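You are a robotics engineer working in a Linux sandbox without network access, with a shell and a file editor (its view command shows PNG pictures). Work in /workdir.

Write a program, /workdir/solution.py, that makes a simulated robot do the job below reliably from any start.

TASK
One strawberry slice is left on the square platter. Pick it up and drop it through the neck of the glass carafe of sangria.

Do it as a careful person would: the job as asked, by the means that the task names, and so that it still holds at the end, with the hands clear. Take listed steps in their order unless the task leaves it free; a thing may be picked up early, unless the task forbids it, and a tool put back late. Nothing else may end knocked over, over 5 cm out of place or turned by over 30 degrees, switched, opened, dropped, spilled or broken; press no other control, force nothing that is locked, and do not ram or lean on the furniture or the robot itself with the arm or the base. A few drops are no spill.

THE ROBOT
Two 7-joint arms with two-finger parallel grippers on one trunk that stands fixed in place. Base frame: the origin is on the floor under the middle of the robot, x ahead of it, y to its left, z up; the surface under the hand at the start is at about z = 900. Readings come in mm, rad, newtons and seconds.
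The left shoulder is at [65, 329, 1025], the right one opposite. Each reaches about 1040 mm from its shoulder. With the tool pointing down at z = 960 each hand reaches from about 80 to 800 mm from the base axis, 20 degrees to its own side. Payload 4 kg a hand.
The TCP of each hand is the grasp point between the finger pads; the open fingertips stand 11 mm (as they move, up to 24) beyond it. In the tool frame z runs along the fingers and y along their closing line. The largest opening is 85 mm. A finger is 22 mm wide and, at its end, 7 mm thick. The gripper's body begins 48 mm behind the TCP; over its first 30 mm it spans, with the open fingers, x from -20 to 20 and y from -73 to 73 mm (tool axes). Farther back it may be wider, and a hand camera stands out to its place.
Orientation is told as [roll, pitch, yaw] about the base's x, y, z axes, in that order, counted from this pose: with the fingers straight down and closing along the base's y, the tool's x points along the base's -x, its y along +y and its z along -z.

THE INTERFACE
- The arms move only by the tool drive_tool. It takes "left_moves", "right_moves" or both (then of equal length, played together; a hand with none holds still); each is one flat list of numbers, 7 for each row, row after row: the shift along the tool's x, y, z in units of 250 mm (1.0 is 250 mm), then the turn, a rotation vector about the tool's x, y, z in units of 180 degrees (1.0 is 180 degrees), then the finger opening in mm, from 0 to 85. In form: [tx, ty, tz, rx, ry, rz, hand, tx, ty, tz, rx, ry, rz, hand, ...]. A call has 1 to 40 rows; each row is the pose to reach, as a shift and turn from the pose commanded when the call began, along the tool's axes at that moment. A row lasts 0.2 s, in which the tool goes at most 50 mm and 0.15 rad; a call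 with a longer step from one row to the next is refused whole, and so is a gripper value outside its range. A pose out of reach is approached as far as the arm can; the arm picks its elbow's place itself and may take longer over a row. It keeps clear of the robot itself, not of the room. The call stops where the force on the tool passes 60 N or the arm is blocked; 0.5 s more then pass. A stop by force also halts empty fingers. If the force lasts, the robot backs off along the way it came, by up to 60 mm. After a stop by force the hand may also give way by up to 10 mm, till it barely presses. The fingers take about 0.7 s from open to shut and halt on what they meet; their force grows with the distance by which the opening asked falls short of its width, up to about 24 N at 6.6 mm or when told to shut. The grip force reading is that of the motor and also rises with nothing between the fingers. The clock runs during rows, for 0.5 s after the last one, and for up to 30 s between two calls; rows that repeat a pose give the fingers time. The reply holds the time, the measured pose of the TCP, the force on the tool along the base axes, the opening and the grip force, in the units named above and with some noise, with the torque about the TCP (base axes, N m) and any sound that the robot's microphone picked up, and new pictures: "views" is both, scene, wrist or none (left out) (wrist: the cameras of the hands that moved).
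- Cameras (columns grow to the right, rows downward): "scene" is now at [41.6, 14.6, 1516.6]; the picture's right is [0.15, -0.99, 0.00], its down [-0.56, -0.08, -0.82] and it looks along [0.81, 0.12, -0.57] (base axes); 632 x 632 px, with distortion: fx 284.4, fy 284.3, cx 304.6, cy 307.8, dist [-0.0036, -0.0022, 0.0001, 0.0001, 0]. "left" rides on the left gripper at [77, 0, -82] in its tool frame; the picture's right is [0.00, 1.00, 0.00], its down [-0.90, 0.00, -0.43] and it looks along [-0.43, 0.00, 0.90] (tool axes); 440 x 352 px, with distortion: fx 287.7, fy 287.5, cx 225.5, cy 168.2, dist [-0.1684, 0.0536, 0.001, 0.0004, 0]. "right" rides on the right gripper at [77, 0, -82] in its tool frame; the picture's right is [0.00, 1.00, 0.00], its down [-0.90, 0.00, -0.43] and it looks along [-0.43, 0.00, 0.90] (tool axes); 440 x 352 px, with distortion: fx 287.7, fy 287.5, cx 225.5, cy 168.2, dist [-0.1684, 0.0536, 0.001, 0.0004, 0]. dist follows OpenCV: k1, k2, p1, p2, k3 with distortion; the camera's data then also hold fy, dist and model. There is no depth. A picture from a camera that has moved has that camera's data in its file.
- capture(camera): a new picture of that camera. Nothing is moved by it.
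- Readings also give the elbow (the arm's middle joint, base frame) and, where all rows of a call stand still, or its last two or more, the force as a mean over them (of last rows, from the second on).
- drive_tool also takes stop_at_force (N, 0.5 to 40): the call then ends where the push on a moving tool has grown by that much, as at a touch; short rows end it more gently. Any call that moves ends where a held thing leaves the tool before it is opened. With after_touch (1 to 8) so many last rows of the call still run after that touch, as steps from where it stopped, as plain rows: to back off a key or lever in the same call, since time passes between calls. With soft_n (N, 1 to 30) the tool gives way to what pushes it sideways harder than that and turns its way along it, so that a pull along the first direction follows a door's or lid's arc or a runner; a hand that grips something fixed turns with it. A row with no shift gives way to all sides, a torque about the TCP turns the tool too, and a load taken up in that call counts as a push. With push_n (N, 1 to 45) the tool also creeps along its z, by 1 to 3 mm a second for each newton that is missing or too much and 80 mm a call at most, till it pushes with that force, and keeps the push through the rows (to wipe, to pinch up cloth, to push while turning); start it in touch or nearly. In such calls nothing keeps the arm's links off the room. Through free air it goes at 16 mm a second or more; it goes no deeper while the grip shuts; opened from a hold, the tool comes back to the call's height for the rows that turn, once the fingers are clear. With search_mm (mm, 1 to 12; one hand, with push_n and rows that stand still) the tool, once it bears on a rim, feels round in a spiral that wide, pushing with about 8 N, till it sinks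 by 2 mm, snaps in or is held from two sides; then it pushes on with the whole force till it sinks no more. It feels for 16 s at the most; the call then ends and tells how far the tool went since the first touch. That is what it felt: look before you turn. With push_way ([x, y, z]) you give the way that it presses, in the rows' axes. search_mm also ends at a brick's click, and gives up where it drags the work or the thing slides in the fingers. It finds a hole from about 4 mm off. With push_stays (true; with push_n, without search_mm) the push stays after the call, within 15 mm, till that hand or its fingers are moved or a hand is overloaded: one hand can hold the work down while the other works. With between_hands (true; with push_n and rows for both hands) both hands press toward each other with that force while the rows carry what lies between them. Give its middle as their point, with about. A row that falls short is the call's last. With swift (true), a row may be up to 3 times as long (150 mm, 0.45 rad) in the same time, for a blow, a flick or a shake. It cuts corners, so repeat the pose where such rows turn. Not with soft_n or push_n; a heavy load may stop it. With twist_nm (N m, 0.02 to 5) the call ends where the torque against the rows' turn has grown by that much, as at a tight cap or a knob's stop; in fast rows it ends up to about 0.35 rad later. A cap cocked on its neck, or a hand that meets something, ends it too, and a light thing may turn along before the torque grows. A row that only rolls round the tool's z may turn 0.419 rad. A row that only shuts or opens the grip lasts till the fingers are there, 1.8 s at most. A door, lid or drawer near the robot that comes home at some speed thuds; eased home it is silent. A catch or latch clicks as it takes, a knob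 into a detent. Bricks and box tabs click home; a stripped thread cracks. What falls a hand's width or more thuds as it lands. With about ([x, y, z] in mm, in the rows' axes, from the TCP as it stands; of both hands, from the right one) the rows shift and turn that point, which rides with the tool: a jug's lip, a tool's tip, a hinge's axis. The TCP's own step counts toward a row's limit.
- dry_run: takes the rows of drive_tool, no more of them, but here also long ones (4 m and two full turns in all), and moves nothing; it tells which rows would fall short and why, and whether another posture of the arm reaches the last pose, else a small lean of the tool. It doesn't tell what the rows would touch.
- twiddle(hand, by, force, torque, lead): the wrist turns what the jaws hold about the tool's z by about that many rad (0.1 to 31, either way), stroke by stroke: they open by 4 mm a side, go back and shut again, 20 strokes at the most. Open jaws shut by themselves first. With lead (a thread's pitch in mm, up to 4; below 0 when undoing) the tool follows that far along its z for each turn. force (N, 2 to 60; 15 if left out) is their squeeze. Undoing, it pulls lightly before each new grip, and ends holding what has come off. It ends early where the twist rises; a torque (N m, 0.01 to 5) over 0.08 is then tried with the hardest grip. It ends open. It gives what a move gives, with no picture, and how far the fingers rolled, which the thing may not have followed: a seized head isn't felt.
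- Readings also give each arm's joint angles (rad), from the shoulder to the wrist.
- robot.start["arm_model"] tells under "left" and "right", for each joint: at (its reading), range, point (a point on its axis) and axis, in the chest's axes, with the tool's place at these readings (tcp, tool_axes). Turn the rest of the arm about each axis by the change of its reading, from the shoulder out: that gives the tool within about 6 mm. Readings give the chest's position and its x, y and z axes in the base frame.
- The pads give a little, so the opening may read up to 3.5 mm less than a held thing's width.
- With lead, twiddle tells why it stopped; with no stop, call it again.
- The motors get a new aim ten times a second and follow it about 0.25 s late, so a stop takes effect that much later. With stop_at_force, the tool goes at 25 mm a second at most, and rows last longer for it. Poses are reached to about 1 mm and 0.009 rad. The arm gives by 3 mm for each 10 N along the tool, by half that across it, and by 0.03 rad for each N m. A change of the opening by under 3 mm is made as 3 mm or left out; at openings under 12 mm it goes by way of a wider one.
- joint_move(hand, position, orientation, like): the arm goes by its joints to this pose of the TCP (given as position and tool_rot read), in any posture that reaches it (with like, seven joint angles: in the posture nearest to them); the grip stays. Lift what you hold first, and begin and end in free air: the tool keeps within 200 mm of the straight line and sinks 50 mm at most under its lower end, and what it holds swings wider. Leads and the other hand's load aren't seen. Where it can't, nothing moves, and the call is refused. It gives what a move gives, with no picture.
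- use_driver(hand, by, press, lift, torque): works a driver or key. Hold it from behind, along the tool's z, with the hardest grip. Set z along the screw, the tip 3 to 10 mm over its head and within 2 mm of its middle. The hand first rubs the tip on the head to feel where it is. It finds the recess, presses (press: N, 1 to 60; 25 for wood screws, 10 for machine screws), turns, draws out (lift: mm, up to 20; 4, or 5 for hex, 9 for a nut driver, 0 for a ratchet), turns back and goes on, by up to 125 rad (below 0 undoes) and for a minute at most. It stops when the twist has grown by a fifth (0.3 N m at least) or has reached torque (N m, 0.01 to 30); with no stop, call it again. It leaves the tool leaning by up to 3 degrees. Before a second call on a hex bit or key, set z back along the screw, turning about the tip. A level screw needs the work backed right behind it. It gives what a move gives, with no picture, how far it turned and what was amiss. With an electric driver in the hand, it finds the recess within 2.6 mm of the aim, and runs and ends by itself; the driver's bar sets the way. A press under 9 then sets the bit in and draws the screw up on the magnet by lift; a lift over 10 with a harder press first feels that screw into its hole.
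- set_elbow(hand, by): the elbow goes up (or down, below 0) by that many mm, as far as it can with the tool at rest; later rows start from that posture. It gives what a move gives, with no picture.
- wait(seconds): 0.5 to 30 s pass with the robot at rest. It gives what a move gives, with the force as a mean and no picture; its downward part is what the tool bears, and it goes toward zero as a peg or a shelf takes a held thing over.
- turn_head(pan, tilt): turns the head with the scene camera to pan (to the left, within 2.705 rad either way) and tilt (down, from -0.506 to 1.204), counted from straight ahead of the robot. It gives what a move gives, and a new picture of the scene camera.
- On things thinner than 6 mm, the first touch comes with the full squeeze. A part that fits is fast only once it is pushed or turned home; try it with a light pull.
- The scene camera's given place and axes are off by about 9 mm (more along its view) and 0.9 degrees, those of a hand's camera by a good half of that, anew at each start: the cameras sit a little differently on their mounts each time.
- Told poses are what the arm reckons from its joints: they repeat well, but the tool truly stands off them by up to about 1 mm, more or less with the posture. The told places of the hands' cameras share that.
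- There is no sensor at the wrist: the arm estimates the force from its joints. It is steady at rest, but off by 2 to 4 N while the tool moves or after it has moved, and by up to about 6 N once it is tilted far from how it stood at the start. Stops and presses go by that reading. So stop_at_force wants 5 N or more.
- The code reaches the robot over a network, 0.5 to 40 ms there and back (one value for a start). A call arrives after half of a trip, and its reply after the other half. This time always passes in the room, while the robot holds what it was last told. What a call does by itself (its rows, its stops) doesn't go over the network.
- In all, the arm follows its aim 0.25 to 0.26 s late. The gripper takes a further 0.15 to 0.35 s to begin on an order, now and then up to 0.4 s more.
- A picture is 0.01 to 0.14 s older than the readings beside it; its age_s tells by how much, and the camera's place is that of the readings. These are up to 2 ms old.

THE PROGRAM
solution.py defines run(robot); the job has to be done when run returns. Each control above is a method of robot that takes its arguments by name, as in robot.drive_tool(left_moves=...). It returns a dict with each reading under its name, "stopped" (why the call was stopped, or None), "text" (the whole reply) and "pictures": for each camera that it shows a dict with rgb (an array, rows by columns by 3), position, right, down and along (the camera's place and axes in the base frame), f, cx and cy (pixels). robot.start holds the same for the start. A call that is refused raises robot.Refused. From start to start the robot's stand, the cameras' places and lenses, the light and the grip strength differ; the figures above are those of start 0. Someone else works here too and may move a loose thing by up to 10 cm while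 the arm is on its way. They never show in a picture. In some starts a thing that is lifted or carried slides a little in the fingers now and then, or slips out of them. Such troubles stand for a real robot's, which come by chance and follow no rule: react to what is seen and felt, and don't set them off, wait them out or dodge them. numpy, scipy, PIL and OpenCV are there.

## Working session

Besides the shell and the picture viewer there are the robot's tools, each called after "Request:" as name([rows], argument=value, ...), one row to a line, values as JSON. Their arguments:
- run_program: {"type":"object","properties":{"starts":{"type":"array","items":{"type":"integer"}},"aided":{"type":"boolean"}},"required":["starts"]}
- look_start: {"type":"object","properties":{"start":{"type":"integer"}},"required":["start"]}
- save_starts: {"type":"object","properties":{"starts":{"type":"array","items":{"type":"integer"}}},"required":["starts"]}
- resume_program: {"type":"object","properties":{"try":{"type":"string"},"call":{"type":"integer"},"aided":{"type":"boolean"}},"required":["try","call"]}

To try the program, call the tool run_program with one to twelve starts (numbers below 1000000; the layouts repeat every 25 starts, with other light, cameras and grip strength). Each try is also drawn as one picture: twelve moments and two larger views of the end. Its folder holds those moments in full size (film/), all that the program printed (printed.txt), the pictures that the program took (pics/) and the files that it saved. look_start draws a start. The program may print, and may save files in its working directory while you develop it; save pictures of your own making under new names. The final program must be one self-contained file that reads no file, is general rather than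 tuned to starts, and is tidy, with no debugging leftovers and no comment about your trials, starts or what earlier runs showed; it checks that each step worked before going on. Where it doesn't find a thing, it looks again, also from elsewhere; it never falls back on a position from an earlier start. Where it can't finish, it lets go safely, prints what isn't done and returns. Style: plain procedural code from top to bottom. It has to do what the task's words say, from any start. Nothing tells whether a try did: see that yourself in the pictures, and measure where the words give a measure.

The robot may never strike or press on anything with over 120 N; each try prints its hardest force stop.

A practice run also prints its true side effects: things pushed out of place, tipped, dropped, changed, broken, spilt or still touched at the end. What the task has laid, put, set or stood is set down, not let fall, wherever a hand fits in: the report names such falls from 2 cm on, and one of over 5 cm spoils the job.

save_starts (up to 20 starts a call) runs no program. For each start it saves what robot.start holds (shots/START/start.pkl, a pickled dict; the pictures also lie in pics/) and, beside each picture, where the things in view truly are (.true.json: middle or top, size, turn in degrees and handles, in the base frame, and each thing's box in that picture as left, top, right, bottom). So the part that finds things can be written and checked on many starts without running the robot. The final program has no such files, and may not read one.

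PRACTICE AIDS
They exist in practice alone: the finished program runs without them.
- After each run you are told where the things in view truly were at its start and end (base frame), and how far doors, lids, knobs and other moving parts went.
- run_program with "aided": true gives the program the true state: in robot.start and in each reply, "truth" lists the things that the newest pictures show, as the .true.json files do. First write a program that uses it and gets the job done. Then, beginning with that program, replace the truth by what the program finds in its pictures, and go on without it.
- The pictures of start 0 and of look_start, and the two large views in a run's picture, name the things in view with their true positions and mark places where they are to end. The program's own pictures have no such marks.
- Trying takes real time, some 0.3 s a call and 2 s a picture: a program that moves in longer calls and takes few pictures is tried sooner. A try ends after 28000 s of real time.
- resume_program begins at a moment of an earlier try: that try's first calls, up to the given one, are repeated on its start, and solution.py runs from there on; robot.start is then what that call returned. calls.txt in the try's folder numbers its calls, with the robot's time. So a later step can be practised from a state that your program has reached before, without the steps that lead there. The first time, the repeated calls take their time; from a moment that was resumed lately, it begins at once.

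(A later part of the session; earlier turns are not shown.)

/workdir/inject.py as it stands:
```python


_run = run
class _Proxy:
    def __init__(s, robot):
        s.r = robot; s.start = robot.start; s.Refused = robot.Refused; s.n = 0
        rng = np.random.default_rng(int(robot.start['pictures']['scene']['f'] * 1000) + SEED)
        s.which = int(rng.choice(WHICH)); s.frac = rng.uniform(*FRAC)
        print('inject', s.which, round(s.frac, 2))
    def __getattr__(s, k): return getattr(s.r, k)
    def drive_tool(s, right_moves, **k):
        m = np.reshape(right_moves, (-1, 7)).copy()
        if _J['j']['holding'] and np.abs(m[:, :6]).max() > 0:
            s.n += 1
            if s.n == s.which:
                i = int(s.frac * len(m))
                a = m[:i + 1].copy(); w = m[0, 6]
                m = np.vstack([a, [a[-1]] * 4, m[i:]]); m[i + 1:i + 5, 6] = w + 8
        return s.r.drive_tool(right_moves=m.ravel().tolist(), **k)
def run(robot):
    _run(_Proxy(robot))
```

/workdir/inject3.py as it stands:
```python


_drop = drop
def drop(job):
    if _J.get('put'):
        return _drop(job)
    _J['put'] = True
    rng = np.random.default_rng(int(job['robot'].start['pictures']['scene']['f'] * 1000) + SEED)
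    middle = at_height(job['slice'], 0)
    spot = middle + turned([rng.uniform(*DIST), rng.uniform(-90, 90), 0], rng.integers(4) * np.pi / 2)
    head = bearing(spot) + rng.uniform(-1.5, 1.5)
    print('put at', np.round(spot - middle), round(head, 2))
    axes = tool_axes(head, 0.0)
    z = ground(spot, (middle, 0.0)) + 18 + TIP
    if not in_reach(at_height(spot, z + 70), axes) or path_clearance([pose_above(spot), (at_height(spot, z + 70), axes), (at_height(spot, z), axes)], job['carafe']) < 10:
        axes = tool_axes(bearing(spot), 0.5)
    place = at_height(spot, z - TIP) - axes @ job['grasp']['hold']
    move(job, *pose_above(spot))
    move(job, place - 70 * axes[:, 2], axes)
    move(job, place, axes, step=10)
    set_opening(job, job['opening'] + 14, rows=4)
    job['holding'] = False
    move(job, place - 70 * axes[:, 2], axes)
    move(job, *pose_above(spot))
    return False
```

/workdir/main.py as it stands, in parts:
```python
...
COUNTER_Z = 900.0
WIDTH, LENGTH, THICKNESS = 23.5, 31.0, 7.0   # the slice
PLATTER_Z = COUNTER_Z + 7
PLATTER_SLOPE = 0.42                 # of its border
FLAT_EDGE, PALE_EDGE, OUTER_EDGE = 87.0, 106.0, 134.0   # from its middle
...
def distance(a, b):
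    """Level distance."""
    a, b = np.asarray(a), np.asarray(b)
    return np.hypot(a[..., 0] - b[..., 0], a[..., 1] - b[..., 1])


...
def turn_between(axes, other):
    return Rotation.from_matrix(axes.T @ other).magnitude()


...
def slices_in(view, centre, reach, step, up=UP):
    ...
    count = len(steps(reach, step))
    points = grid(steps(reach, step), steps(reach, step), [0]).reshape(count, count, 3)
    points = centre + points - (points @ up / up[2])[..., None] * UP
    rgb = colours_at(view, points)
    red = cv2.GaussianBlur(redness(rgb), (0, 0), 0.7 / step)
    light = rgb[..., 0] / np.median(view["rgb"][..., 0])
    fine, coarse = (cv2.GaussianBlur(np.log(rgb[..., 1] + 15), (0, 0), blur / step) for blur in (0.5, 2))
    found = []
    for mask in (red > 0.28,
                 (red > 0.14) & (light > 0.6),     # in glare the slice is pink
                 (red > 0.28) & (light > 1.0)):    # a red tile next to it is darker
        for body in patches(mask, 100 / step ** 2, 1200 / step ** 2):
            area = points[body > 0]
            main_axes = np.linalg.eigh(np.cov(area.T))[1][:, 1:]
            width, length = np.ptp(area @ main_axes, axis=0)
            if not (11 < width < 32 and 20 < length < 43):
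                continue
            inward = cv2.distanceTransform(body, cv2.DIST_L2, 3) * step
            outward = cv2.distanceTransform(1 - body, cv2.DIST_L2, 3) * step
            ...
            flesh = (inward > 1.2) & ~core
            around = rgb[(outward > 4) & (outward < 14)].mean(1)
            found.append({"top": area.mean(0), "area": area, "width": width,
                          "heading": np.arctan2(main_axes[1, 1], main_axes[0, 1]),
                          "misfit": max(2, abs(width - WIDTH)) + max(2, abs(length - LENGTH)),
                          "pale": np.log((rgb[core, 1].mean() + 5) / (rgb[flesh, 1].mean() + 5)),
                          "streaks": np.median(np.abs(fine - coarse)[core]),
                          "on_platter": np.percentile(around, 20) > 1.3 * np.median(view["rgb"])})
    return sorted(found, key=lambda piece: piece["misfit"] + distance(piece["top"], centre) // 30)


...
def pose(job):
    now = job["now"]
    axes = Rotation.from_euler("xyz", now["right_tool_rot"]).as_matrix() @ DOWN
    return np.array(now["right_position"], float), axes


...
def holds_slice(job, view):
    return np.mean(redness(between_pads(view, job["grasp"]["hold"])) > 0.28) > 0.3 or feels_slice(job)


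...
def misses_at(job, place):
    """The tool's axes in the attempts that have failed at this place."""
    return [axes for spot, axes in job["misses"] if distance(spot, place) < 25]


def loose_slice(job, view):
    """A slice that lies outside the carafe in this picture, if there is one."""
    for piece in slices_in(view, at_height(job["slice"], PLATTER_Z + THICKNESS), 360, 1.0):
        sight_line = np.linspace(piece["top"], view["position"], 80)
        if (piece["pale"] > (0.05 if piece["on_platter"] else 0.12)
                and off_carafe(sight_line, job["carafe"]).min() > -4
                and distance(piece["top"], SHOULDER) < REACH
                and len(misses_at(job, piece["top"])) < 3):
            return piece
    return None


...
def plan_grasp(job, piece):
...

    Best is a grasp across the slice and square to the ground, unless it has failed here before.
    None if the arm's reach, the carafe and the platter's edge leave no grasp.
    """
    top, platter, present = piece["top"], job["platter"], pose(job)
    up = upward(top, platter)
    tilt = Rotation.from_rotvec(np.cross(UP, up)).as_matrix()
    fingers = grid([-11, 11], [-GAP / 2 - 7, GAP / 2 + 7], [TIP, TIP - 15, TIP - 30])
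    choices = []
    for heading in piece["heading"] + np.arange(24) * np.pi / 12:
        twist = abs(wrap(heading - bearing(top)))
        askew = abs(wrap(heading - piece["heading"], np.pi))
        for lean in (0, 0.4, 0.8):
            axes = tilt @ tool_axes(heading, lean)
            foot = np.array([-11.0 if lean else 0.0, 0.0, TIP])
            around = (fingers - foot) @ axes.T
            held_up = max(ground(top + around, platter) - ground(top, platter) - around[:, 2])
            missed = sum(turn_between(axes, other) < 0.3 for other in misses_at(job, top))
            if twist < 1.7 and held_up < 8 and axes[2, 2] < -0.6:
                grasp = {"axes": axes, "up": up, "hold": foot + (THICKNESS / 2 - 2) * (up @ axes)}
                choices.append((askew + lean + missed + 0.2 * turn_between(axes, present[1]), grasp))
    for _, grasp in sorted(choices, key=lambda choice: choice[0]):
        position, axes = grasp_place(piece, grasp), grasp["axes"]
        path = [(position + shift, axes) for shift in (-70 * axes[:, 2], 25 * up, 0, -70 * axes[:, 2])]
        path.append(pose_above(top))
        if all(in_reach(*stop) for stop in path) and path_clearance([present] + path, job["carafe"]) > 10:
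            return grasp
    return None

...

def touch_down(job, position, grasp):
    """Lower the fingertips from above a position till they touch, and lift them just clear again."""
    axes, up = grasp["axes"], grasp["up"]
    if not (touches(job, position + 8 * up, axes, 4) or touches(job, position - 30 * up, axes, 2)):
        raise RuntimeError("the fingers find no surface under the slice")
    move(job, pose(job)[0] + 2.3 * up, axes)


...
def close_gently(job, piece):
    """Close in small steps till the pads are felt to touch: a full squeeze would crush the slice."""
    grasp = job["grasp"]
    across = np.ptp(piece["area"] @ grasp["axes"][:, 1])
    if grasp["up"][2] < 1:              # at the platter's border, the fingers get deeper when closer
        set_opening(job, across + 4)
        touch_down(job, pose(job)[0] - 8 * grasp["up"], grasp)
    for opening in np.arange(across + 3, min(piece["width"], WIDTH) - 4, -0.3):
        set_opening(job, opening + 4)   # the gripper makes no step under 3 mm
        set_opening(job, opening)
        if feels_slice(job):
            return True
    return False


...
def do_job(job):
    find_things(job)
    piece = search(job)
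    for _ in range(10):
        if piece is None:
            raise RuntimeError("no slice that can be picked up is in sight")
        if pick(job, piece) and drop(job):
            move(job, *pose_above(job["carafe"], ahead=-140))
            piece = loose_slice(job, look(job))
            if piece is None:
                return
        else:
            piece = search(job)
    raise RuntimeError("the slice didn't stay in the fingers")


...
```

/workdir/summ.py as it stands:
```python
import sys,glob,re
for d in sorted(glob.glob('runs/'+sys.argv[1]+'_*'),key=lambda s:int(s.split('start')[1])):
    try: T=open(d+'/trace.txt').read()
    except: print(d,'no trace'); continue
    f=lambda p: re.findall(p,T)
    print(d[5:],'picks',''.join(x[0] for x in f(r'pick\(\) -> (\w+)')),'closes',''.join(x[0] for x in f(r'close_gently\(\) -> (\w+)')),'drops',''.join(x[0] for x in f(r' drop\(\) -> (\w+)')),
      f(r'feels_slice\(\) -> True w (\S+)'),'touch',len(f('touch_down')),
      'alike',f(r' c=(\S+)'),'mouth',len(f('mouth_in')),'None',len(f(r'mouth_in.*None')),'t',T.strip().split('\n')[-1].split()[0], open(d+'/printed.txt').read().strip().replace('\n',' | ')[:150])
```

View /workdir/m.png

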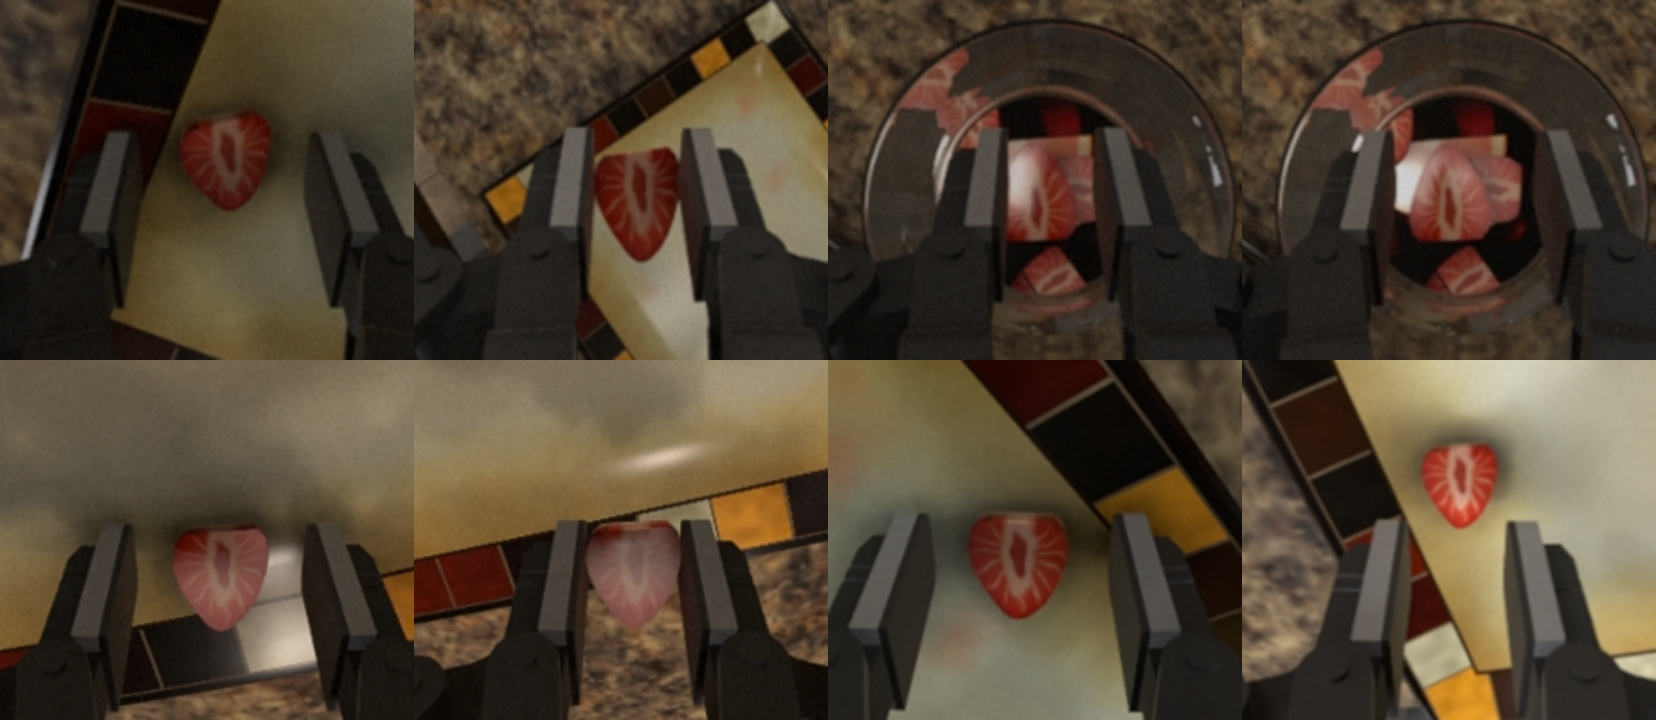

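```bash
cd /workdir && python3 - <<'E'
s=open('main.py').read()
def rep(a,b,n=1):
    global s
    assert s.count(a)==n,(a,s.count(a)); s=s.replace(a,b)
rep('distance(piece["top"], centre) // 30','distance(piece["top"], centre) * 12 // reach')
rep('''job["grasp"]["hold"])) > 0.28) > 0.3''','''job["grasp"]["hold"])) > PINK) > 0.35''')
rep('''for mask in (red > 0.28,
                 (red > 0.14) & (light > 0.6),     # in glare the slice is pink
                 (red > 0.28) & (light > 1.0)):    # a red tile next to it is darker''','''for mask in (red > RED, (red > PINK) & (light > 0.6), (red > RED) & (light > 1.0)):   # red tiles are dark''')
rep('''PLATTER_Z = COUNTER_Z + 7
''','''RED, PINK = 0.28, 0.14               # its least redness, in plain light and in glare
PLATTER_Z = COUNTER_Z + 7
''')
rep('''def touch_down(job, position, grasp):''','''def touch_down(job, position, grasp, lift=2.3):''')
rep('pose(job)[0] + 2.3 * up','pose(job)[0] + lift * up')
rep('touch_down(job, pose(job)[0] - 8 * grasp["up"], grasp)','touch_down(job, pose(job)[0] - 8 * grasp["up"], grasp, lift=1.0)')
rep('len(misses_at(job, piece["top"])) < 3','len(misses_at(job, piece["top"])) < 4')
rep('for _ in range(10):','for _ in range(12):')
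rep('choices.append((askew + lean + missed + 0.2 * turn_between(axes, present[1]), grasp))','''cost = askew + abs(lean - best_lean) + missed + 0.2 * turn_between(axes, present[1])
                choices.append((cost, grasp))''')
rep('''    choices = []
''','''    best_lean = 0.4 if up[2] < 1 else 0.0    # at the platter's border, the pads' corners get deeper
    choices = []
''')
open('main.py','w').write(s)
E
(cat main.py trailer.py inject3.py; echo "SEED=5; DIST=(65,125)") > solution.py; python3 -c "import solution"; rm -f trace.txt
```

```text
(no output)
```

Request:
run_program(starts=[42,43,44,45,46,47,48,49,50,51,52,53], aided=true)

```text
start 42: the program ran to its end; ended at 189 s after 161 calls; force stops 0; side effects: none; picture: runs/026_start42/film.png
truly, at the start (base frame, mm): strawberry slice middle [420.0, -2.0, 911.0], turned -90.0 degrees; sangria carafe middle [660.0, 0.0, 1009.0], turned -90.0 degrees; red wine bottle middle [604.0, 320.0, 1049.0], turned -102.0 degrees; brandy cap middle [725.0, -274.0, 1126.0], turned -137.0 degrees; brandy bottle middle [725.0, -274.0, 1017.0], turned -137.0 degrees; wooden spoon middle [552.0, 600.0, 908.0], turned 92.0 degrees; square platter middle [420.0, 0.0, 914.0], turned -90.0 degrees
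truly, at the end (base frame, mm): strawberry slice middle [661.0, 8.0, 1050.0], turned -163.0 degrees; sangria carafe middle [660.0, 0.0, 1009.0], turned -90.0 degrees; strawberry slice middle [657.0, 1.0, 1043.0], turned 28.0 degrees; strawberry slice middle [665.0, -7.0, 1036.0], turned 118.0 degrees; orange slice middle [658.0, 10.0, 1029.0], turned -52.0 degrees; strawberry slice middle [662.0, 34.0, 1021.0], turned -87.0 degrees; apple wedge middle [693.0, 12.0, 1012.0], turned 46.0 degrees; red wine bottle middle [604.0, 320.0, 1049.0], turned -102.0 degrees; brandy cap middle [725.0, -274.0, 1126.0], turned -137.0 degrees; square platter middle [420.0, 0.0, 914.0], turned -90.0 degrees; brandy bottle middle [725.0, -274.0, 1017.0], turned -137.0 degrees; wooden spoon middle [552.0, 600.0, 908.0], turned 92.0 degrees
truly, parts that move: serving drawer slides from 0 (shut) to 400 (open) mm: 0 at the start, 0 to 0 on the way, 0 at the end
put at [-123.   15.    0.] 0.43
Done: the slice is in the carafe.

start 43: the program ran to its end; ended at 233 s after 186 calls; force stops 0; side effects: none; picture: runs/026_start43/film.png
truly, at the start (base frame, mm): strawberry slice middle [420.0, -52.0, 911.0], turned -90.0 degrees; sangria carafe middle [660.0, -50.0, 1009.0], turned -90.0 degrees; red wine bottle middle [604.0, 270.0, 1049.0], turned -102.0 degrees; brandy cap middle [725.0, -324.0, 1126.0], turned -137.0 degrees; square platter middle [420.0, -50.0, 914.0], turned -90.0 degrees; wooden spoon middle [552.0, 550.0, 908.0], turned 92.0 degrees; brandy bottle middle [725.0, -324.0, 1017.0], turned -137.0 degrees; apple wedge middle [700.0, 510.0, 911.0], turned 0.0 degrees; orange slice middle [664.0, 567.0, 909.0], turned 75.0 degrees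; garnish dish middle [700.0, 550.0, 916.0], turned -90.0 degrees
truly, at the end (base frame, mm): strawberry slice middle [687.0, -13.0, 1024.0], turned 124.0 degrees; sangria carafe middle [660.0, -50.0, 1009.0], turned -90.0 degrees; strawberry slice middle [657.0, -48.0, 1043.0], turned 27.0 degrees; strawberry slice middle [665.0, -56.0, 1036.0], turned 117.0 degrees; orange slice middle [658.0, -40.0, 1029.0], turned -52.0 degrees; red wine bottle middle [604.0, 270.0, 1049.0], turned -102.0 degrees; brandy cap middle [725.0, -324.0, 1126.0], turned -137.0 degrees; square platter middle [420.0, -50.0, 914.0], turned -90.0 degrees; brandy bottle middle [725.0, -324.0, 1017.0], turned -137.0 degrees; wooden spoon middle [552.0, 550.0, 908.0], turned 92.0 degrees; apple wedge middle [700.0, 510.0, 911.0], turned 0.0 degrees; orange slice middle [664.0, 567.0, 909.0], turned 75.0 degrees; garnish dish middle [700.0, 550.0, 916.0], turned -90.0 degrees; serving drawer middle [476.0, 15.0, 761.0], slid to 0.0 (shut 0.0, open 400.0)
truly, parts that move: serving drawer slides from 0 (shut) to 400 (open) mm: 0 at the start, 0 to 0 on the way, 0 at the end
put at [-51. -94.   0.] -0.89
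Done: the slice is in the carafe.

start 44: the program ran to its end; ended at 220 s after 187 calls; force stops 0; side effects: none; picture: runs/026_start44/film.png
truly, at the start (base frame, mm): strawberry slice middle [420.0, -2.0, 911.0], turned -90.0 degrees; sangria carafe middle [660.0, 0.0, 1009.0], turned -90.0 degrees; red wine bottle middle [604.0, 320.0, 1049.0], turned -102.0 degrees; brandy cap middle [725.0, -274.0, 1126.0], turned -137.0 degrees; brandy bottle middle [725.0, -274.0, 1017.0], turned -137.0 degrees; wooden spoon middle [552.0, 600.0, 908.0], turned 92.0 degrees; square platter middle [420.0, 0.0, 914.0], turned -90.0 degrees
truly, at the end (base frame, mm): strawberry slice middle [661.0, 2.0, 1050.0], turned -153.0 degrees; sangria carafe middle [660.0, 0.0, 1009.0], turned -90.0 degrees; strawberry slice middle [657.0, 1.0, 1043.0], turned 28.0 degrees; strawberry slice middle [665.0, -7.0, 1036.0], turned 117.0 degrees; orange slice middle [658.0, 10.0, 1029.0], turned -52.0 degrees; strawberry slice middle [662.0, 34.0, 1021.0], turned -87.0 degrees; red wine bottle middle [604.0, 320.0, 1049.0], turned -102.0 degrees; brandy cap middle [725.0, -274.0, 1126.0], turned -137.0 degrees; square platter middle [420.0, 0.0, 914.0], turned -90.0 degrees; brandy bottle middle [725.0, -274.0, 1017.0], turned -137.0 degrees; wooden spoon middle [552.0, 600.0, 908.0], turned 92.0 degrees
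truly, parts that move: serving drawer slides from 0 (shut) to 400 (open) mm: 0 at the start, 0 to 0 on the way, 0 at the end
put at [ -34. -111.    0.] -0.1
Done: the slice is in the carafe.

start 45: the program ran to its end; ended at 245 s after 206 calls; force stops 0; side effects: none; picture: runs/026_start45/film.png
truly, at the start (base frame, mm): strawberry slice middle [420.0, -52.0, 911.0], turned -90.0 degrees; sangria carafe middle [660.0, -50.0, 1009.0], turned -90.0 degrees; red wine bottle middle [604.0, 270.0, 1049.0], turned -102.0 degrees; brandy cap middle [725.0, -324.0, 1126.0], turned -137.0 degrees; square platter middle [420.0, -50.0, 914.0], turned -90.0 degrees; wooden spoon middle [552.0, 550.0, 908.0], turned 92.0 degrees; brandy bottle middle [725.0, -324.0, 1017.0], turned -137.0 degrees; apple wedge middle [700.0, 510.0, 911.0], turned 0.0 degrees; orange slice middle [664.0, 567.0, 909.0], turned 75.0 degrees; garnish dish middle [700.0, 550.0, 916.0], turned -90.0 degrees
truly, at the end (base frame, mm): strawberry slice middle [658.0, -40.0, 1050.0], turned -144.0 degrees; sangria carafe middle [660.0, -50.0, 1009.0], turned -90.0 degrees; strawberry slice middle [657.0, -48.0, 1043.0], turned 27.0 degrees; strawberry slice middle [665.0, -57.0, 1036.0], turned 118.0 degrees; orange slice middle [658.0, -40.0, 1029.0], turned -52.0 degrees; apple wedge middle [693.0, -38.0, 1012.0], turned 46.0 degrees; red wine bottle middle [604.0, 270.0, 1049.0], turned -102.0 degrees; brandy cap middle [725.0, -324.0, 1126.0], turned -137.0 degrees; square platter middle [420.0, -50.0, 914.0], turned -90.0 degrees; brandy bottle middle [725.0, -324.0, 1017.0], turned -137.0 degrees; wooden spoon middle [552.0, 550.0, 908.0], turned 92.0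 degrees; apple wedge middle [700.0, 510.0, 911.0], turned 0.0 degrees; orange slice middle [664.0, 567.0, 909.0], turned 75.0 degrees; serving drawer middle [476.0, 15.0, 761.0], slid to 0.0 (shut 0.0, open 400.0); garnish dish middle [700.0, 550.0, 916.0], turned -90.0 degrees
truly, parts that move: serving drawer slides from 0 (shut) to 400 (open) mm: 0 at the start, 0 to 0 on the way, 0 at the end
put at [-44. 110.   0.] 1.1
Done: the slice is in the carafe.

start 46: the program ran to its end; ended at 249 s after 206 calls; force stops 0; side effects: none; picture: runs/026_start46/film.png
truly, at the start (base frame, mm): strawberry slice middle [420.0, -2.0, 911.0], turned -90.0 degrees; sangria carafe middle [660.0, 0.0, 1009.0], turned -90.0 degrees; red wine bottle middle [604.0, 320.0, 1049.0], turned -102.0 degrees; brandy cap middle [725.0, -274.0, 1126.0], turned -137.0 degrees; brandy bottle middle [725.0, -274.0, 1017.0], turned -137.0 degrees; wooden spoon middle [552.0, 600.0, 908.0], turned 92.0 degrees; square platter middle [420.0, 0.0, 914.0], turned -90.0 degrees
truly, at the end (base frame, mm): strawberry slice middle [661.0, 3.0, 1050.0], turned -148.0 degrees; sangria carafe middle [660.0, 0.0, 1009.0], turned -90.0 degrees; strawberry slice middle [657.0, 1.0, 1043.0], turned 29.0 degrees; strawberry slice middle [665.0, -7.0, 1036.0], turned 118.0 degrees; orange slice middle [659.0, 10.0, 1029.0], turned -52.0 degrees; strawberry slice middle [662.0, 35.0, 1021.0], turned -87.0 degrees; red wine bottle middle [604.0, 320.0, 1049.0], turned -102.0 degrees; brandy cap middle [725.0, -274.0, 1126.0], turned -137.0 degrees; square platter middle [420.0, 0.0, 914.0], turned -90.0 degrees; brandy bottle middle [725.0, -274.0, 1017.0],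 turned -137.0 degrees; wooden spoon middle [552.0, 600.0, 908.0], turned 92.0 degrees
truly, parts that move: serving drawer slides from 0 (shut) to 400 (open) mm: 0 at the start, 0 to 0 on the way, 0 at the end
put at [-26. 108.   0.] 1.34
Done: the slice is in the carafe.

start 47: the program ran to its end; ended at 235 s after 203 calls; force stops 0; side effects: none; picture: runs/026_start47/film.png
truly, at the start (base frame, mm): strawberry slice middle [420.0, -52.0, 911.0], turned -90.0 degrees; sangria carafe middle [660.0, -50.0, 1009.0], turned -90.0 degrees; red wine bottle middle [604.0, 270.0, 1049.0], turned -102.0 degrees; brandy cap middle [725.0, -324.0, 1126.0], turned -137.0 degrees; square platter middle [420.0, -50.0, 914.0], turned -90.0 degrees; wooden spoon middle [552.0, 550.0, 908.0], turned 92.0 degrees; brandy bottle middle [725.0, -324.0, 1017.0], turned -137.0 degrees; apple wedge middle [700.0, 510.0, 911.0], turned 0.0 degrees; orange slice middle [664.0, 567.0, 909.0], turned 75.0 degrees; garnish dish middle [700.0, 550.0, 916.0], turned -90.0 degrees
truly, at the end (base frame, mm): strawberry slice middle [659.0, -47.0, 1050.0], turned -154.0 degrees; sangria carafe middle [660.0, -50.0, 1009.0], turned -90.0 degrees; strawberry slice middle [657.0, -49.0, 1043.0], turned 28.0 degrees; strawberry slice middle [665.0, -57.0, 1036.0], turned 118.0 degrees; orange slice middle [658.0, -40.0, 1029.0], turned -52.0 degrees; strawberry slice middle [662.0, -16.0, 1021.0], turned -87.0 degrees; red wine bottle middle [604.0, 270.0, 1049.0], turned -102.0 degrees; brandy cap middle [725.0, -324.0, 1126.0], turned -137.0 degrees; square platter middle [420.0, -50.0, 914.0], turned -90.0 degrees; brandy bottle middle [725.0, -324.0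, 1017.0], turned -137.0 degrees; wooden spoon middle [552.0, 550.0, 908.0], turned 92.0 degrees; apple wedge middle [700.0, 510.0, 911.0], turned 0.0 degrees; orange slice middle [664.0, 567.0, 909.0], turned 75.0 degrees; garnish dish middle [700.0, 550.0, 916.0], turned -90.0 degrees; serving drawer middle [476.0, 15.0, 761.0], slid to 0.0 (shut 0.0, open 400.0)
truly, parts that move: serving drawer slides from 0 (shut) to 400 (open) mm: 0 at the start, 0 to 0 on the way, 0 at the end; corkscrew worm turns from 0 (shut) to 90 (open) degrees: -0 at the start, -0 to -0 on the way, -0 at the end; corkscrew lever turns from 0 (shut) to 130 (open) degrees: 0 at the start, 0 to 0 on the way, 0 at the end
put at [ 80. 111.   0.] 1.84
Done: the slice is in the carafe.

start 48: the program ran to its end; ended at 252 s after 221 calls; force stops 0; side effects: none; picture: runs/026_start48/film.png
truly, at the start (base frame, mm): strawberry slice middle [420.0, -2.0, 911.0], turned -90.0 degrees; sangria carafe middle [660.0, 0.0, 1009.0], turned -90.0 degrees; red wine bottle middle [604.0, 320.0, 1049.0], turned -102.0 degrees; brandy cap middle [725.0, -274.0, 1126.0], turned -137.0 degrees; brandy bottle middle [725.0, -274.0, 1017.0], turned -137.0 degrees; wooden spoon middle [552.0, 600.0, 908.0], turned 92.0 degrees; square platter middle [420.0, 0.0, 914.0], turned -90.0 degrees
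truly, at the end (base frame, mm): strawberry slice middle [693.0, 34.0, 1022.0], turned -26.0 degrees; sangria carafe middle [660.0, 0.0, 1009.0], turned -90.0 degrees; strawberry slice middle [657.0, 2.0, 1043.0], turned 27.0 degrees; strawberry slice middle [664.0, -7.0, 1036.0], turned 117.0 degrees; orange slice middle [658.0, 10.0, 1028.0], turned -52.0 degrees; red wine bottle middle [604.0, 320.0, 1049.0], turned -102.0 degrees; brandy cap middle [725.0, -274.0, 1126.0], turned -137.0 degrees; square platter middle [420.0, 0.0, 914.0], turned -90.0 degrees; brandy bottle middle [725.0, -274.0, 1017.0], turned -137.0 degrees; wooden spoon middle [552.0, 600.0, 908.0], turned 92.0 degrees
truly, parts that move: serving drawer slides from 0 (shut) to 400 (open) mm: 0 at the start, 0 to 0 on the way, 0 at the end; corkscrew worm turns from 0 (shut) to 90 (open) degrees: -0 at the start, -0 to -0 on the way, -0 at the end; corkscrew lever turns from 0 (shut) to 130 (open) degrees: 0 at the start, 0 to 0 on the way, 0 at the end
put at [ 73. 102.   0.] 1.04
Done: the slice is in the carafe.

start 49: the program ran to its end; ended at 266 s after 235 calls; force stops 0; side effects: none; picture: runs/026_start49/film.png
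truly, at the start (base frame, mm): strawberry slice middle [420.0, -2.0, 911.0], turned -90.0 degrees; sangria carafe middle [660.0, 0.0, 1009.0], turned -90.0 degrees; red wine bottle middle [604.0, 320.0, 1049.0], turned -102.0 degrees; brandy cap middle [725.0, -274.0, 1126.0], turned -137.0 degrees; brandy bottle middle [725.0, -274.0, 1017.0], turned -137.0 degrees; wooden spoon middle [552.0, 600.0, 908.0], turned 92.0 degrees; square platter middle [420.0, 0.0, 914.0], turned -90.0 degrees
truly, at the end (base frame, mm): strawberry slice middle [663.0, 1.0, 1050.0], turned -139.0 degrees; sangria carafe middle [660.0, 0.0, 1009.0], turned -90.0 degrees; strawberry slice middle [656.0, 0.0, 1043.0], turned 29.0 degrees; strawberry slice middle [665.0, -7.0, 1036.0], turned 117.0 degrees; orange slice middle [659.0, 10.0, 1029.0], turned -52.0 degrees; strawberry slice middle [662.0, 35.0, 1021.0], turned -87.0 degrees; red wine bottle middle [604.0, 320.0, 1049.0], turned -102.0 degrees; brandy cap middle [725.0, -274.0, 1126.0], turned -137.0 degrees; square platter middle [420.0, 0.0, 914.0], turned -90.0 degrees; brandy bottle middle [725.0, -274.0, 1017.0], turned -137.0 degrees; wooden spoon middle [552.0, 600.0, 908.0], turned 92.0 degrees
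truly, parts that move: serving drawer slides from 0 (shut) to 400 (open) mm: 0 at the start, 0 to 0 on the way, 0 at the end
put at [-33. 113.   0.] 1.94
Done: the slice is in the carafe.

start 50: the program ran to its end; ended at 437 s after 381 calls; force stops 0; side effects: none; picture: runs/026_start50/film.png
truly, at the start (base frame, mm): strawberry slice middle [420.0, 48.0, 911.0], turned -90.0 degrees; sangria carafe middle [660.0, 50.0, 1009.0], turned -90.0 degrees; red wine bottle middle [604.0, 370.0, 1049.0], turned -102.0 degrees; square platter middle [420.0, 50.0, 914.0], turned -90.0 degrees; brandy cap middle [725.0, -224.0, 1126.0], turned -137.0 degrees; brandy bottle middle [725.0, -224.0, 1017.0], turned -137.0 degrees; wooden spoon middle [552.0, 650.0, 908.0], turned 92.0 degrees; serving drawer middle [476.0, 115.0, 761.0], slid to 0.0 (shut 0.0, open 400.0)
truly, at the end (base frame, mm): strawberry slice middle [625.0, 74.0, 1024.0], turned -118.0 degrees; sangria carafe middle [660.0, 50.0, 1009.0], turned -90.0 degrees; strawberry slice middle [654.0, 52.0, 1043.0], turned 33.0 degrees; strawberry slice middle [665.0, 44.0, 1036.0], turned 118.0 degrees; orange slice middle [658.0, 60.0, 1029.0], turned -52.0 degrees; apple wedge middle [693.0, 62.0, 1012.0], turned 46.0 degrees; red wine bottle middle [604.0, 370.0, 1049.0], turned -102.0 degrees; brandy cap middle [725.0, -224.0, 1126.0], turned -137.0 degrees; square platter middle [420.0, 50.0, 914.0], turned -90.0 degrees; brandy bottle middle [725.0, -224.0, 1017.0], turned -137.0 degrees; wooden spoon middle [552.0, 650.0, 908.0], turned 92.0 degrees; serving drawer middle [476.0, 115.0, 761.0], slid to 0.0 (shut 0.0, open 400.0)
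truly, parts that move: serving drawer slides from 0 (shut) to 400 (open) mm: 0 at the start, 0 to 0 on the way, 0 at the end
put at [-67.  93.   0.] 0.14
Done: the slice is in the carafe.

start 51: the program ran to its end; ended at 336 s after 296 calls; force stops 0; side effects: none; picture: runs/026_start51/film.png
truly, at the start (base frame, mm): strawberry slice middle [420.0, -52.0, 911.0], turned -90.0 degrees; sangria carafe middle [660.0, -50.0, 1009.0], turned -90.0 degrees; red wine bottle middle [604.0, 270.0, 1049.0], turned -102.0 degrees; brandy cap middle [725.0, -324.0, 1126.0], turned -137.0 degrees; square platter middle [420.0, -50.0, 914.0], turned -90.0 degrees; wooden spoon middle [552.0, 550.0, 908.0], turned 92.0 degrees; brandy bottle middle [725.0, -324.0, 1017.0], turned -137.0 degrees; apple wedge middle [700.0, 510.0, 911.0], turned 0.0 degrees; orange slice middle [664.0, 567.0, 909.0], turned 75.0 degrees; garnish dish middle [700.0, 550.0, 916.0], turned -90.0 degrees
truly, at the end (base frame, mm): strawberry slice middle [661.0, -48.0, 1050.0], turned -159.0 degrees; sangria carafe middle [660.0, -50.0, 1009.0], turned -90.0 degrees; strawberry slice middle [657.0, -49.0, 1043.0], turned 28.0 degrees; strawberry slice middle [665.0, -57.0, 1036.0], turned 118.0 degrees; orange slice middle [658.0, -40.0, 1029.0], turned -52.0 degrees; strawberry slice middle [662.0, -16.0, 1021.0], turned -87.0 degrees; red wine bottle middle [604.0, 270.0, 1049.0], turned -102.0 degrees; brandy cap middle [725.0, -324.0, 1126.0], turned -137.0 degrees; square platter middle [420.0, -50.0, 914.0], turned -90.0 degrees; brandy bottle middle [725.0, -324.0, 1017.0], turned -137.0 degrees; wooden spoon middle [552.0, 550.0, 908.0], turned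 92.0 degrees; apple wedge middle [700.0, 510.0, 911.0], turned 0.0 degrees; orange slice middle [664.0, 567.0, 909.0], turned 75.0 degrees; garnish dish middle [700.0, 550.0, 916.0], turned -90.0 degrees; serving drawer middle [476.0, 15.0, 761.0], slid to 0.0 (shut 0.0, open 400.0)
truly, parts that move: serving drawer slides from 0 (shut) to 400 (open) mm: 0 at the start, 0 to 0 on the way, 0 at the end
put at [-109.   81.    0.] 2.26
Done: the slice is in the carafe.

start 52: the program ran to its end; ended at 228 s after 191 calls; force stops 0; side effects: none; picture: runs/026_start52/film.png
truly, at the start (base frame, mm): strawberry slice middle [420.0, -2.0, 911.0], turned -90.0 degrees; sangria carafe middle [660.0, 0.0, 1009.0], turned -90.0 degrees; red wine bottle middle [604.0, 320.0, 1049.0], turned -102.0 degrees; brandy cap middle [725.0, -274.0, 1126.0], turned -137.0 degrees; brandy bottle middle [725.0, -274.0, 1017.0], turned -137.0 degrees; wooden spoon middle [552.0, 600.0, 908.0], turned 92.0 degrees; square platter middle [420.0, 0.0, 914.0], turned -90.0 degrees
truly, at the end (base frame, mm): strawberry slice middle [665.0, 32.0, 1034.0], turned -148.0 degrees; sangria carafe middle [660.0, 0.0, 1009.0], turned -90.0 degrees; strawberry slice middle [657.0, 1.0, 1043.0], turned 29.0 degrees; strawberry slice middle [665.0, -7.0, 1036.0], turned 118.0 degrees; orange slice middle [658.0, 10.0, 1029.0], turned -52.0 degrees; apple wedge middle [693.0, 12.0, 1012.0], turned 46.0 degrees; red wine bottle middle [604.0, 320.0, 1049.0], turned -102.0 degrees; brandy cap middle [725.0, -274.0, 1126.0], turned -137.0 degrees; square platter middle [420.0, 0.0, 914.0], turned -90.0 degrees; brandy bottle middle [725.0, -274.0, 1017.0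], turned -137.0 degrees; wooden spoon middle [552.0, 600.0, 908.0], turned 92.0 degrees
truly, parts that move: serving drawer slides from 0 (shut) to 400 (open) mm: 0 at the start, 0 to 0 on the way, 0 at the end
put at [-110.   45.    0.] 2.05
Done: the slice is in the carafe.

start 53: the program ran to its end; ended at 212 s after 181 calls; force stops 0; side effects: none; picture: runs/026_start53/film.png
truly, at the start (base frame, mm): strawberry slice middle [420.0, 48.0, 911.0], turned -90.0 degrees; sangria carafe middle [660.0, 50.0, 1009.0], turned -90.0 degrees; red wine bottle middle [604.0, 370.0, 1049.0], turned -102.0 degrees; square platter middle [420.0, 50.0, 914.0], turned -90.0 degrees; brandy cap middle [725.0, -224.0, 1126.0], turned -137.0 degrees; brandy bottle middle [725.0, -224.0, 1017.0], turned -137.0 degrees; wooden spoon middle [552.0, 650.0, 908.0], turned 92.0 degrees; serving drawer middle [476.0, 115.0, 761.0], slid to 0.0 (shut 0.0, open 400.0)
truly, at the end (base frame, mm): strawberry slice middle [662.0, 54.0, 1050.0], turned -146.0 degrees; sangria carafe middle [660.0, 50.0, 1009.0], turned -90.0 degrees; strawberry slice middle [657.0, 52.0, 1043.0], turned 29.0 degrees; strawberry slice middle [665.0, 44.0, 1036.0], turned 118.0 degrees; orange slice middle [658.0, 60.0, 1028.0], turned -52.0 degrees; apple wedge middle [693.0, 62.0, 1012.0], turned 46.0 degrees; red wine bottle middle [604.0, 370.0, 1049.0], turned -102.0 degrees; brandy cap middle [725.0, -224.0, 1126.0], turned -137.0 degrees; square platter middle [420.0, 50.0, 914.0], turned -90.0 degrees; brandy bottle middle [725.0, -224.0, 1017.0], turned -137.0 degrees; wooden spoon middle [552.0, 650.0, 908.0], turned 92.0 degrees; serving drawer middle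 [476.0, 115.0, 761.0], slid to 0.0 (shut 0.0, open 400.0)
truly, parts that move: serving drawer slides from 0 (shut) to 400 (open) mm: 0 at the start, 0 to 0 on the way, 0 at the end
put at [-120.   20.    0.] 2.1
Done: the slice is in the carafe.
```

```bash
cd /workdir && python3 summ.py 026
```

```text
026_start42 picks TT closes TT drops T ['22.79', '23.84'] touch 3 alike ['0.62', '0.44'] mouth 3 None 0 t 189.1 put at [-123.   15.    0.] 0.43 | Done: the slice is in the carafe.
026_start43 picks TT closes TT drops T ['22.58', '22.68'] touch 3 alike ['0.76', '0.12'] mouth 3 None 0 t 233.4 put at [-51. -94.   0.] -0.89 | Done: the slice is in the carafe.
026_start44 picks TT closes TT drops T ['22.98', '23.43'] touch 3 alike ['0.96', '0.32'] mouth 3 None 0 t 220.3 put at [ -34. -111.    0.] -0.1 | Done: the slice is in the carafe.
026_start45 picks TT closes TT drops T ['22.54', '22.71'] touch 3 alike ['0.90', '0.21'] mouth 3 None 0 t 245.2 put at [-44. 110.   0.] 1.1 | Done: the slice is in the carafe.
026_start46 picks TT closes TT drops T ['23.14', '23.38'] touch 3 alike ['0.79', '0.17'] mouth 3 None 0 t 248.6 put at [-26. 108.   0.] 1.34 | Done: the slice is in the carafe.
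026_start47 picks TT closes TT drops T ['23.35', '23.47'] touch 3 alike ['0.73', '0.16'] mouth 4 None 0 t 234.6 put at [ 80. 111.   0.] 1.84 | Done: the slice is in the carafe.
026_start48 picks TT closes TT drops T ['22.65', '22.79', '22.79'] touch 3 alike ['0.44', '0.29'] mouth 4 None 0 t 252.1 put at [ 73. 102.   0.] 1.04 | Done: the slice is in the carafe.
026_start49 picks TT closes TT drops T ['23.03', '22.54'] touch 3 alike ['0.76', '0.09'] mouth 3 None 0 t 266.4 put at [-33. 113.   0.] 1.94 | Done: the slice is in the carafe.
026_start50 picks TFFT closes TTTT drops T ['23.33', '22.48', '22.51', '22.42'] touch 7 alike ['0.71', '-0.13'] mouth 3 None 0 t 437.0 put at [-67.  93.   0.] 0.14 | Done: the slice is in the carafe.
026_start51 picks TTT closes TTT drops FT ['22.49', '22.61', '22.74'] touch 5 alike ['0.75', '0.22'] mouth 3 None 0 t 336.1 put at [-109.   81.    0.] 2.26 | Done: the slice is in the carafe.
026_start52 picks TT closes TT drops T ['22.39', '22.69'] touch 3 alike ['0.73', '0.34'] mouth 3 None 0 t 227.9 put at [-110.   45.    0.] 2.05 | Done: the slice is in the carafe.
026_start53 picks TT closes TT drops T ['23.35', '23.37'] touch 3 alike ['0.93', '0.14'] mouth 3 None 0 t 211.6 put at [-120.   20.    0.] 2.1 | Done: the slice is in the carafe.
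```

```bash
cd /workdir && cp main.py main_v3.py && cat mk2.py inject2.py && (cat main.py trailer.py inject.py; echo "SEED=2; WHICH=[3,3,3,4,4,4,4]; FRAC=(0.1,0.95)") > solution.py
```

```text
import pickle,sys
M={}
for a in sys.argv[1:]:
    s,m,dx,dy=a.split(',')
    f=round(float(pickle.load(open(f'shots/{s}/start.pkl','rb'))['pictures']['scene']['f']),3)
    assert f not in M
    M[f]=(m,float(dx),float(dy))
open('solution.py','w').write(''.join(open(x).read() for x in ('main.py','trailer.py','inject2.py'))+f'MODES={M!r}\n')


_run2 = run
def run(robot):
    mode, dx, dy = MODES[round(float(robot.start['pictures']['scene']['f']), 3)]
    print('mode', mode, dx, dy)
    d = np.array([dx, dy, 0.0]); G = globals(); n = {}
    def first(k):
        n[k] = n.get(k, 0) + 1
        return n[k] == 1
    def patch(name, g):
        f = G[name]; G[name] = lambda *a, **k: g(f, *a, **k)
    if mode == 'A':
        def g(f, job):
            p = f(job)
            if first('s'): p['top'] = p['top'] + d; p['area'] = p['area'] + d; job['slice'] = job['slice'] + d
            return p
        patch('search', g)
    if mode == 'B':
        def g(f, job, piece, **k):
            p = f(job, piece, **k)
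            if first('s'): p['top'] = p['top'] + d; p['area'] = p['area'] + d; job['slice'] = job['slice'] + d
            return p
        patch('look_closely', g)
    if mode == 'C':
        def g(f, job):
            if first('s'): job['carafe'] = job['carafe'] + d
            return f(job)
        patch('measure_carafe', g)
    if mode == 'D':
        def g(f, job):
            if first('s'): job['carafe'] = job['carafe'] + d
            return f(job)
        patch('lower_into_mouth', g)
    if mode == 'E':
        patch('survey', lambda f, job, view: f(job, view) if 'tcp' in view else False)
    if mode == 'F':
        patch('mouth_in', lambda f, *a: None)
    _run2(robot)
```

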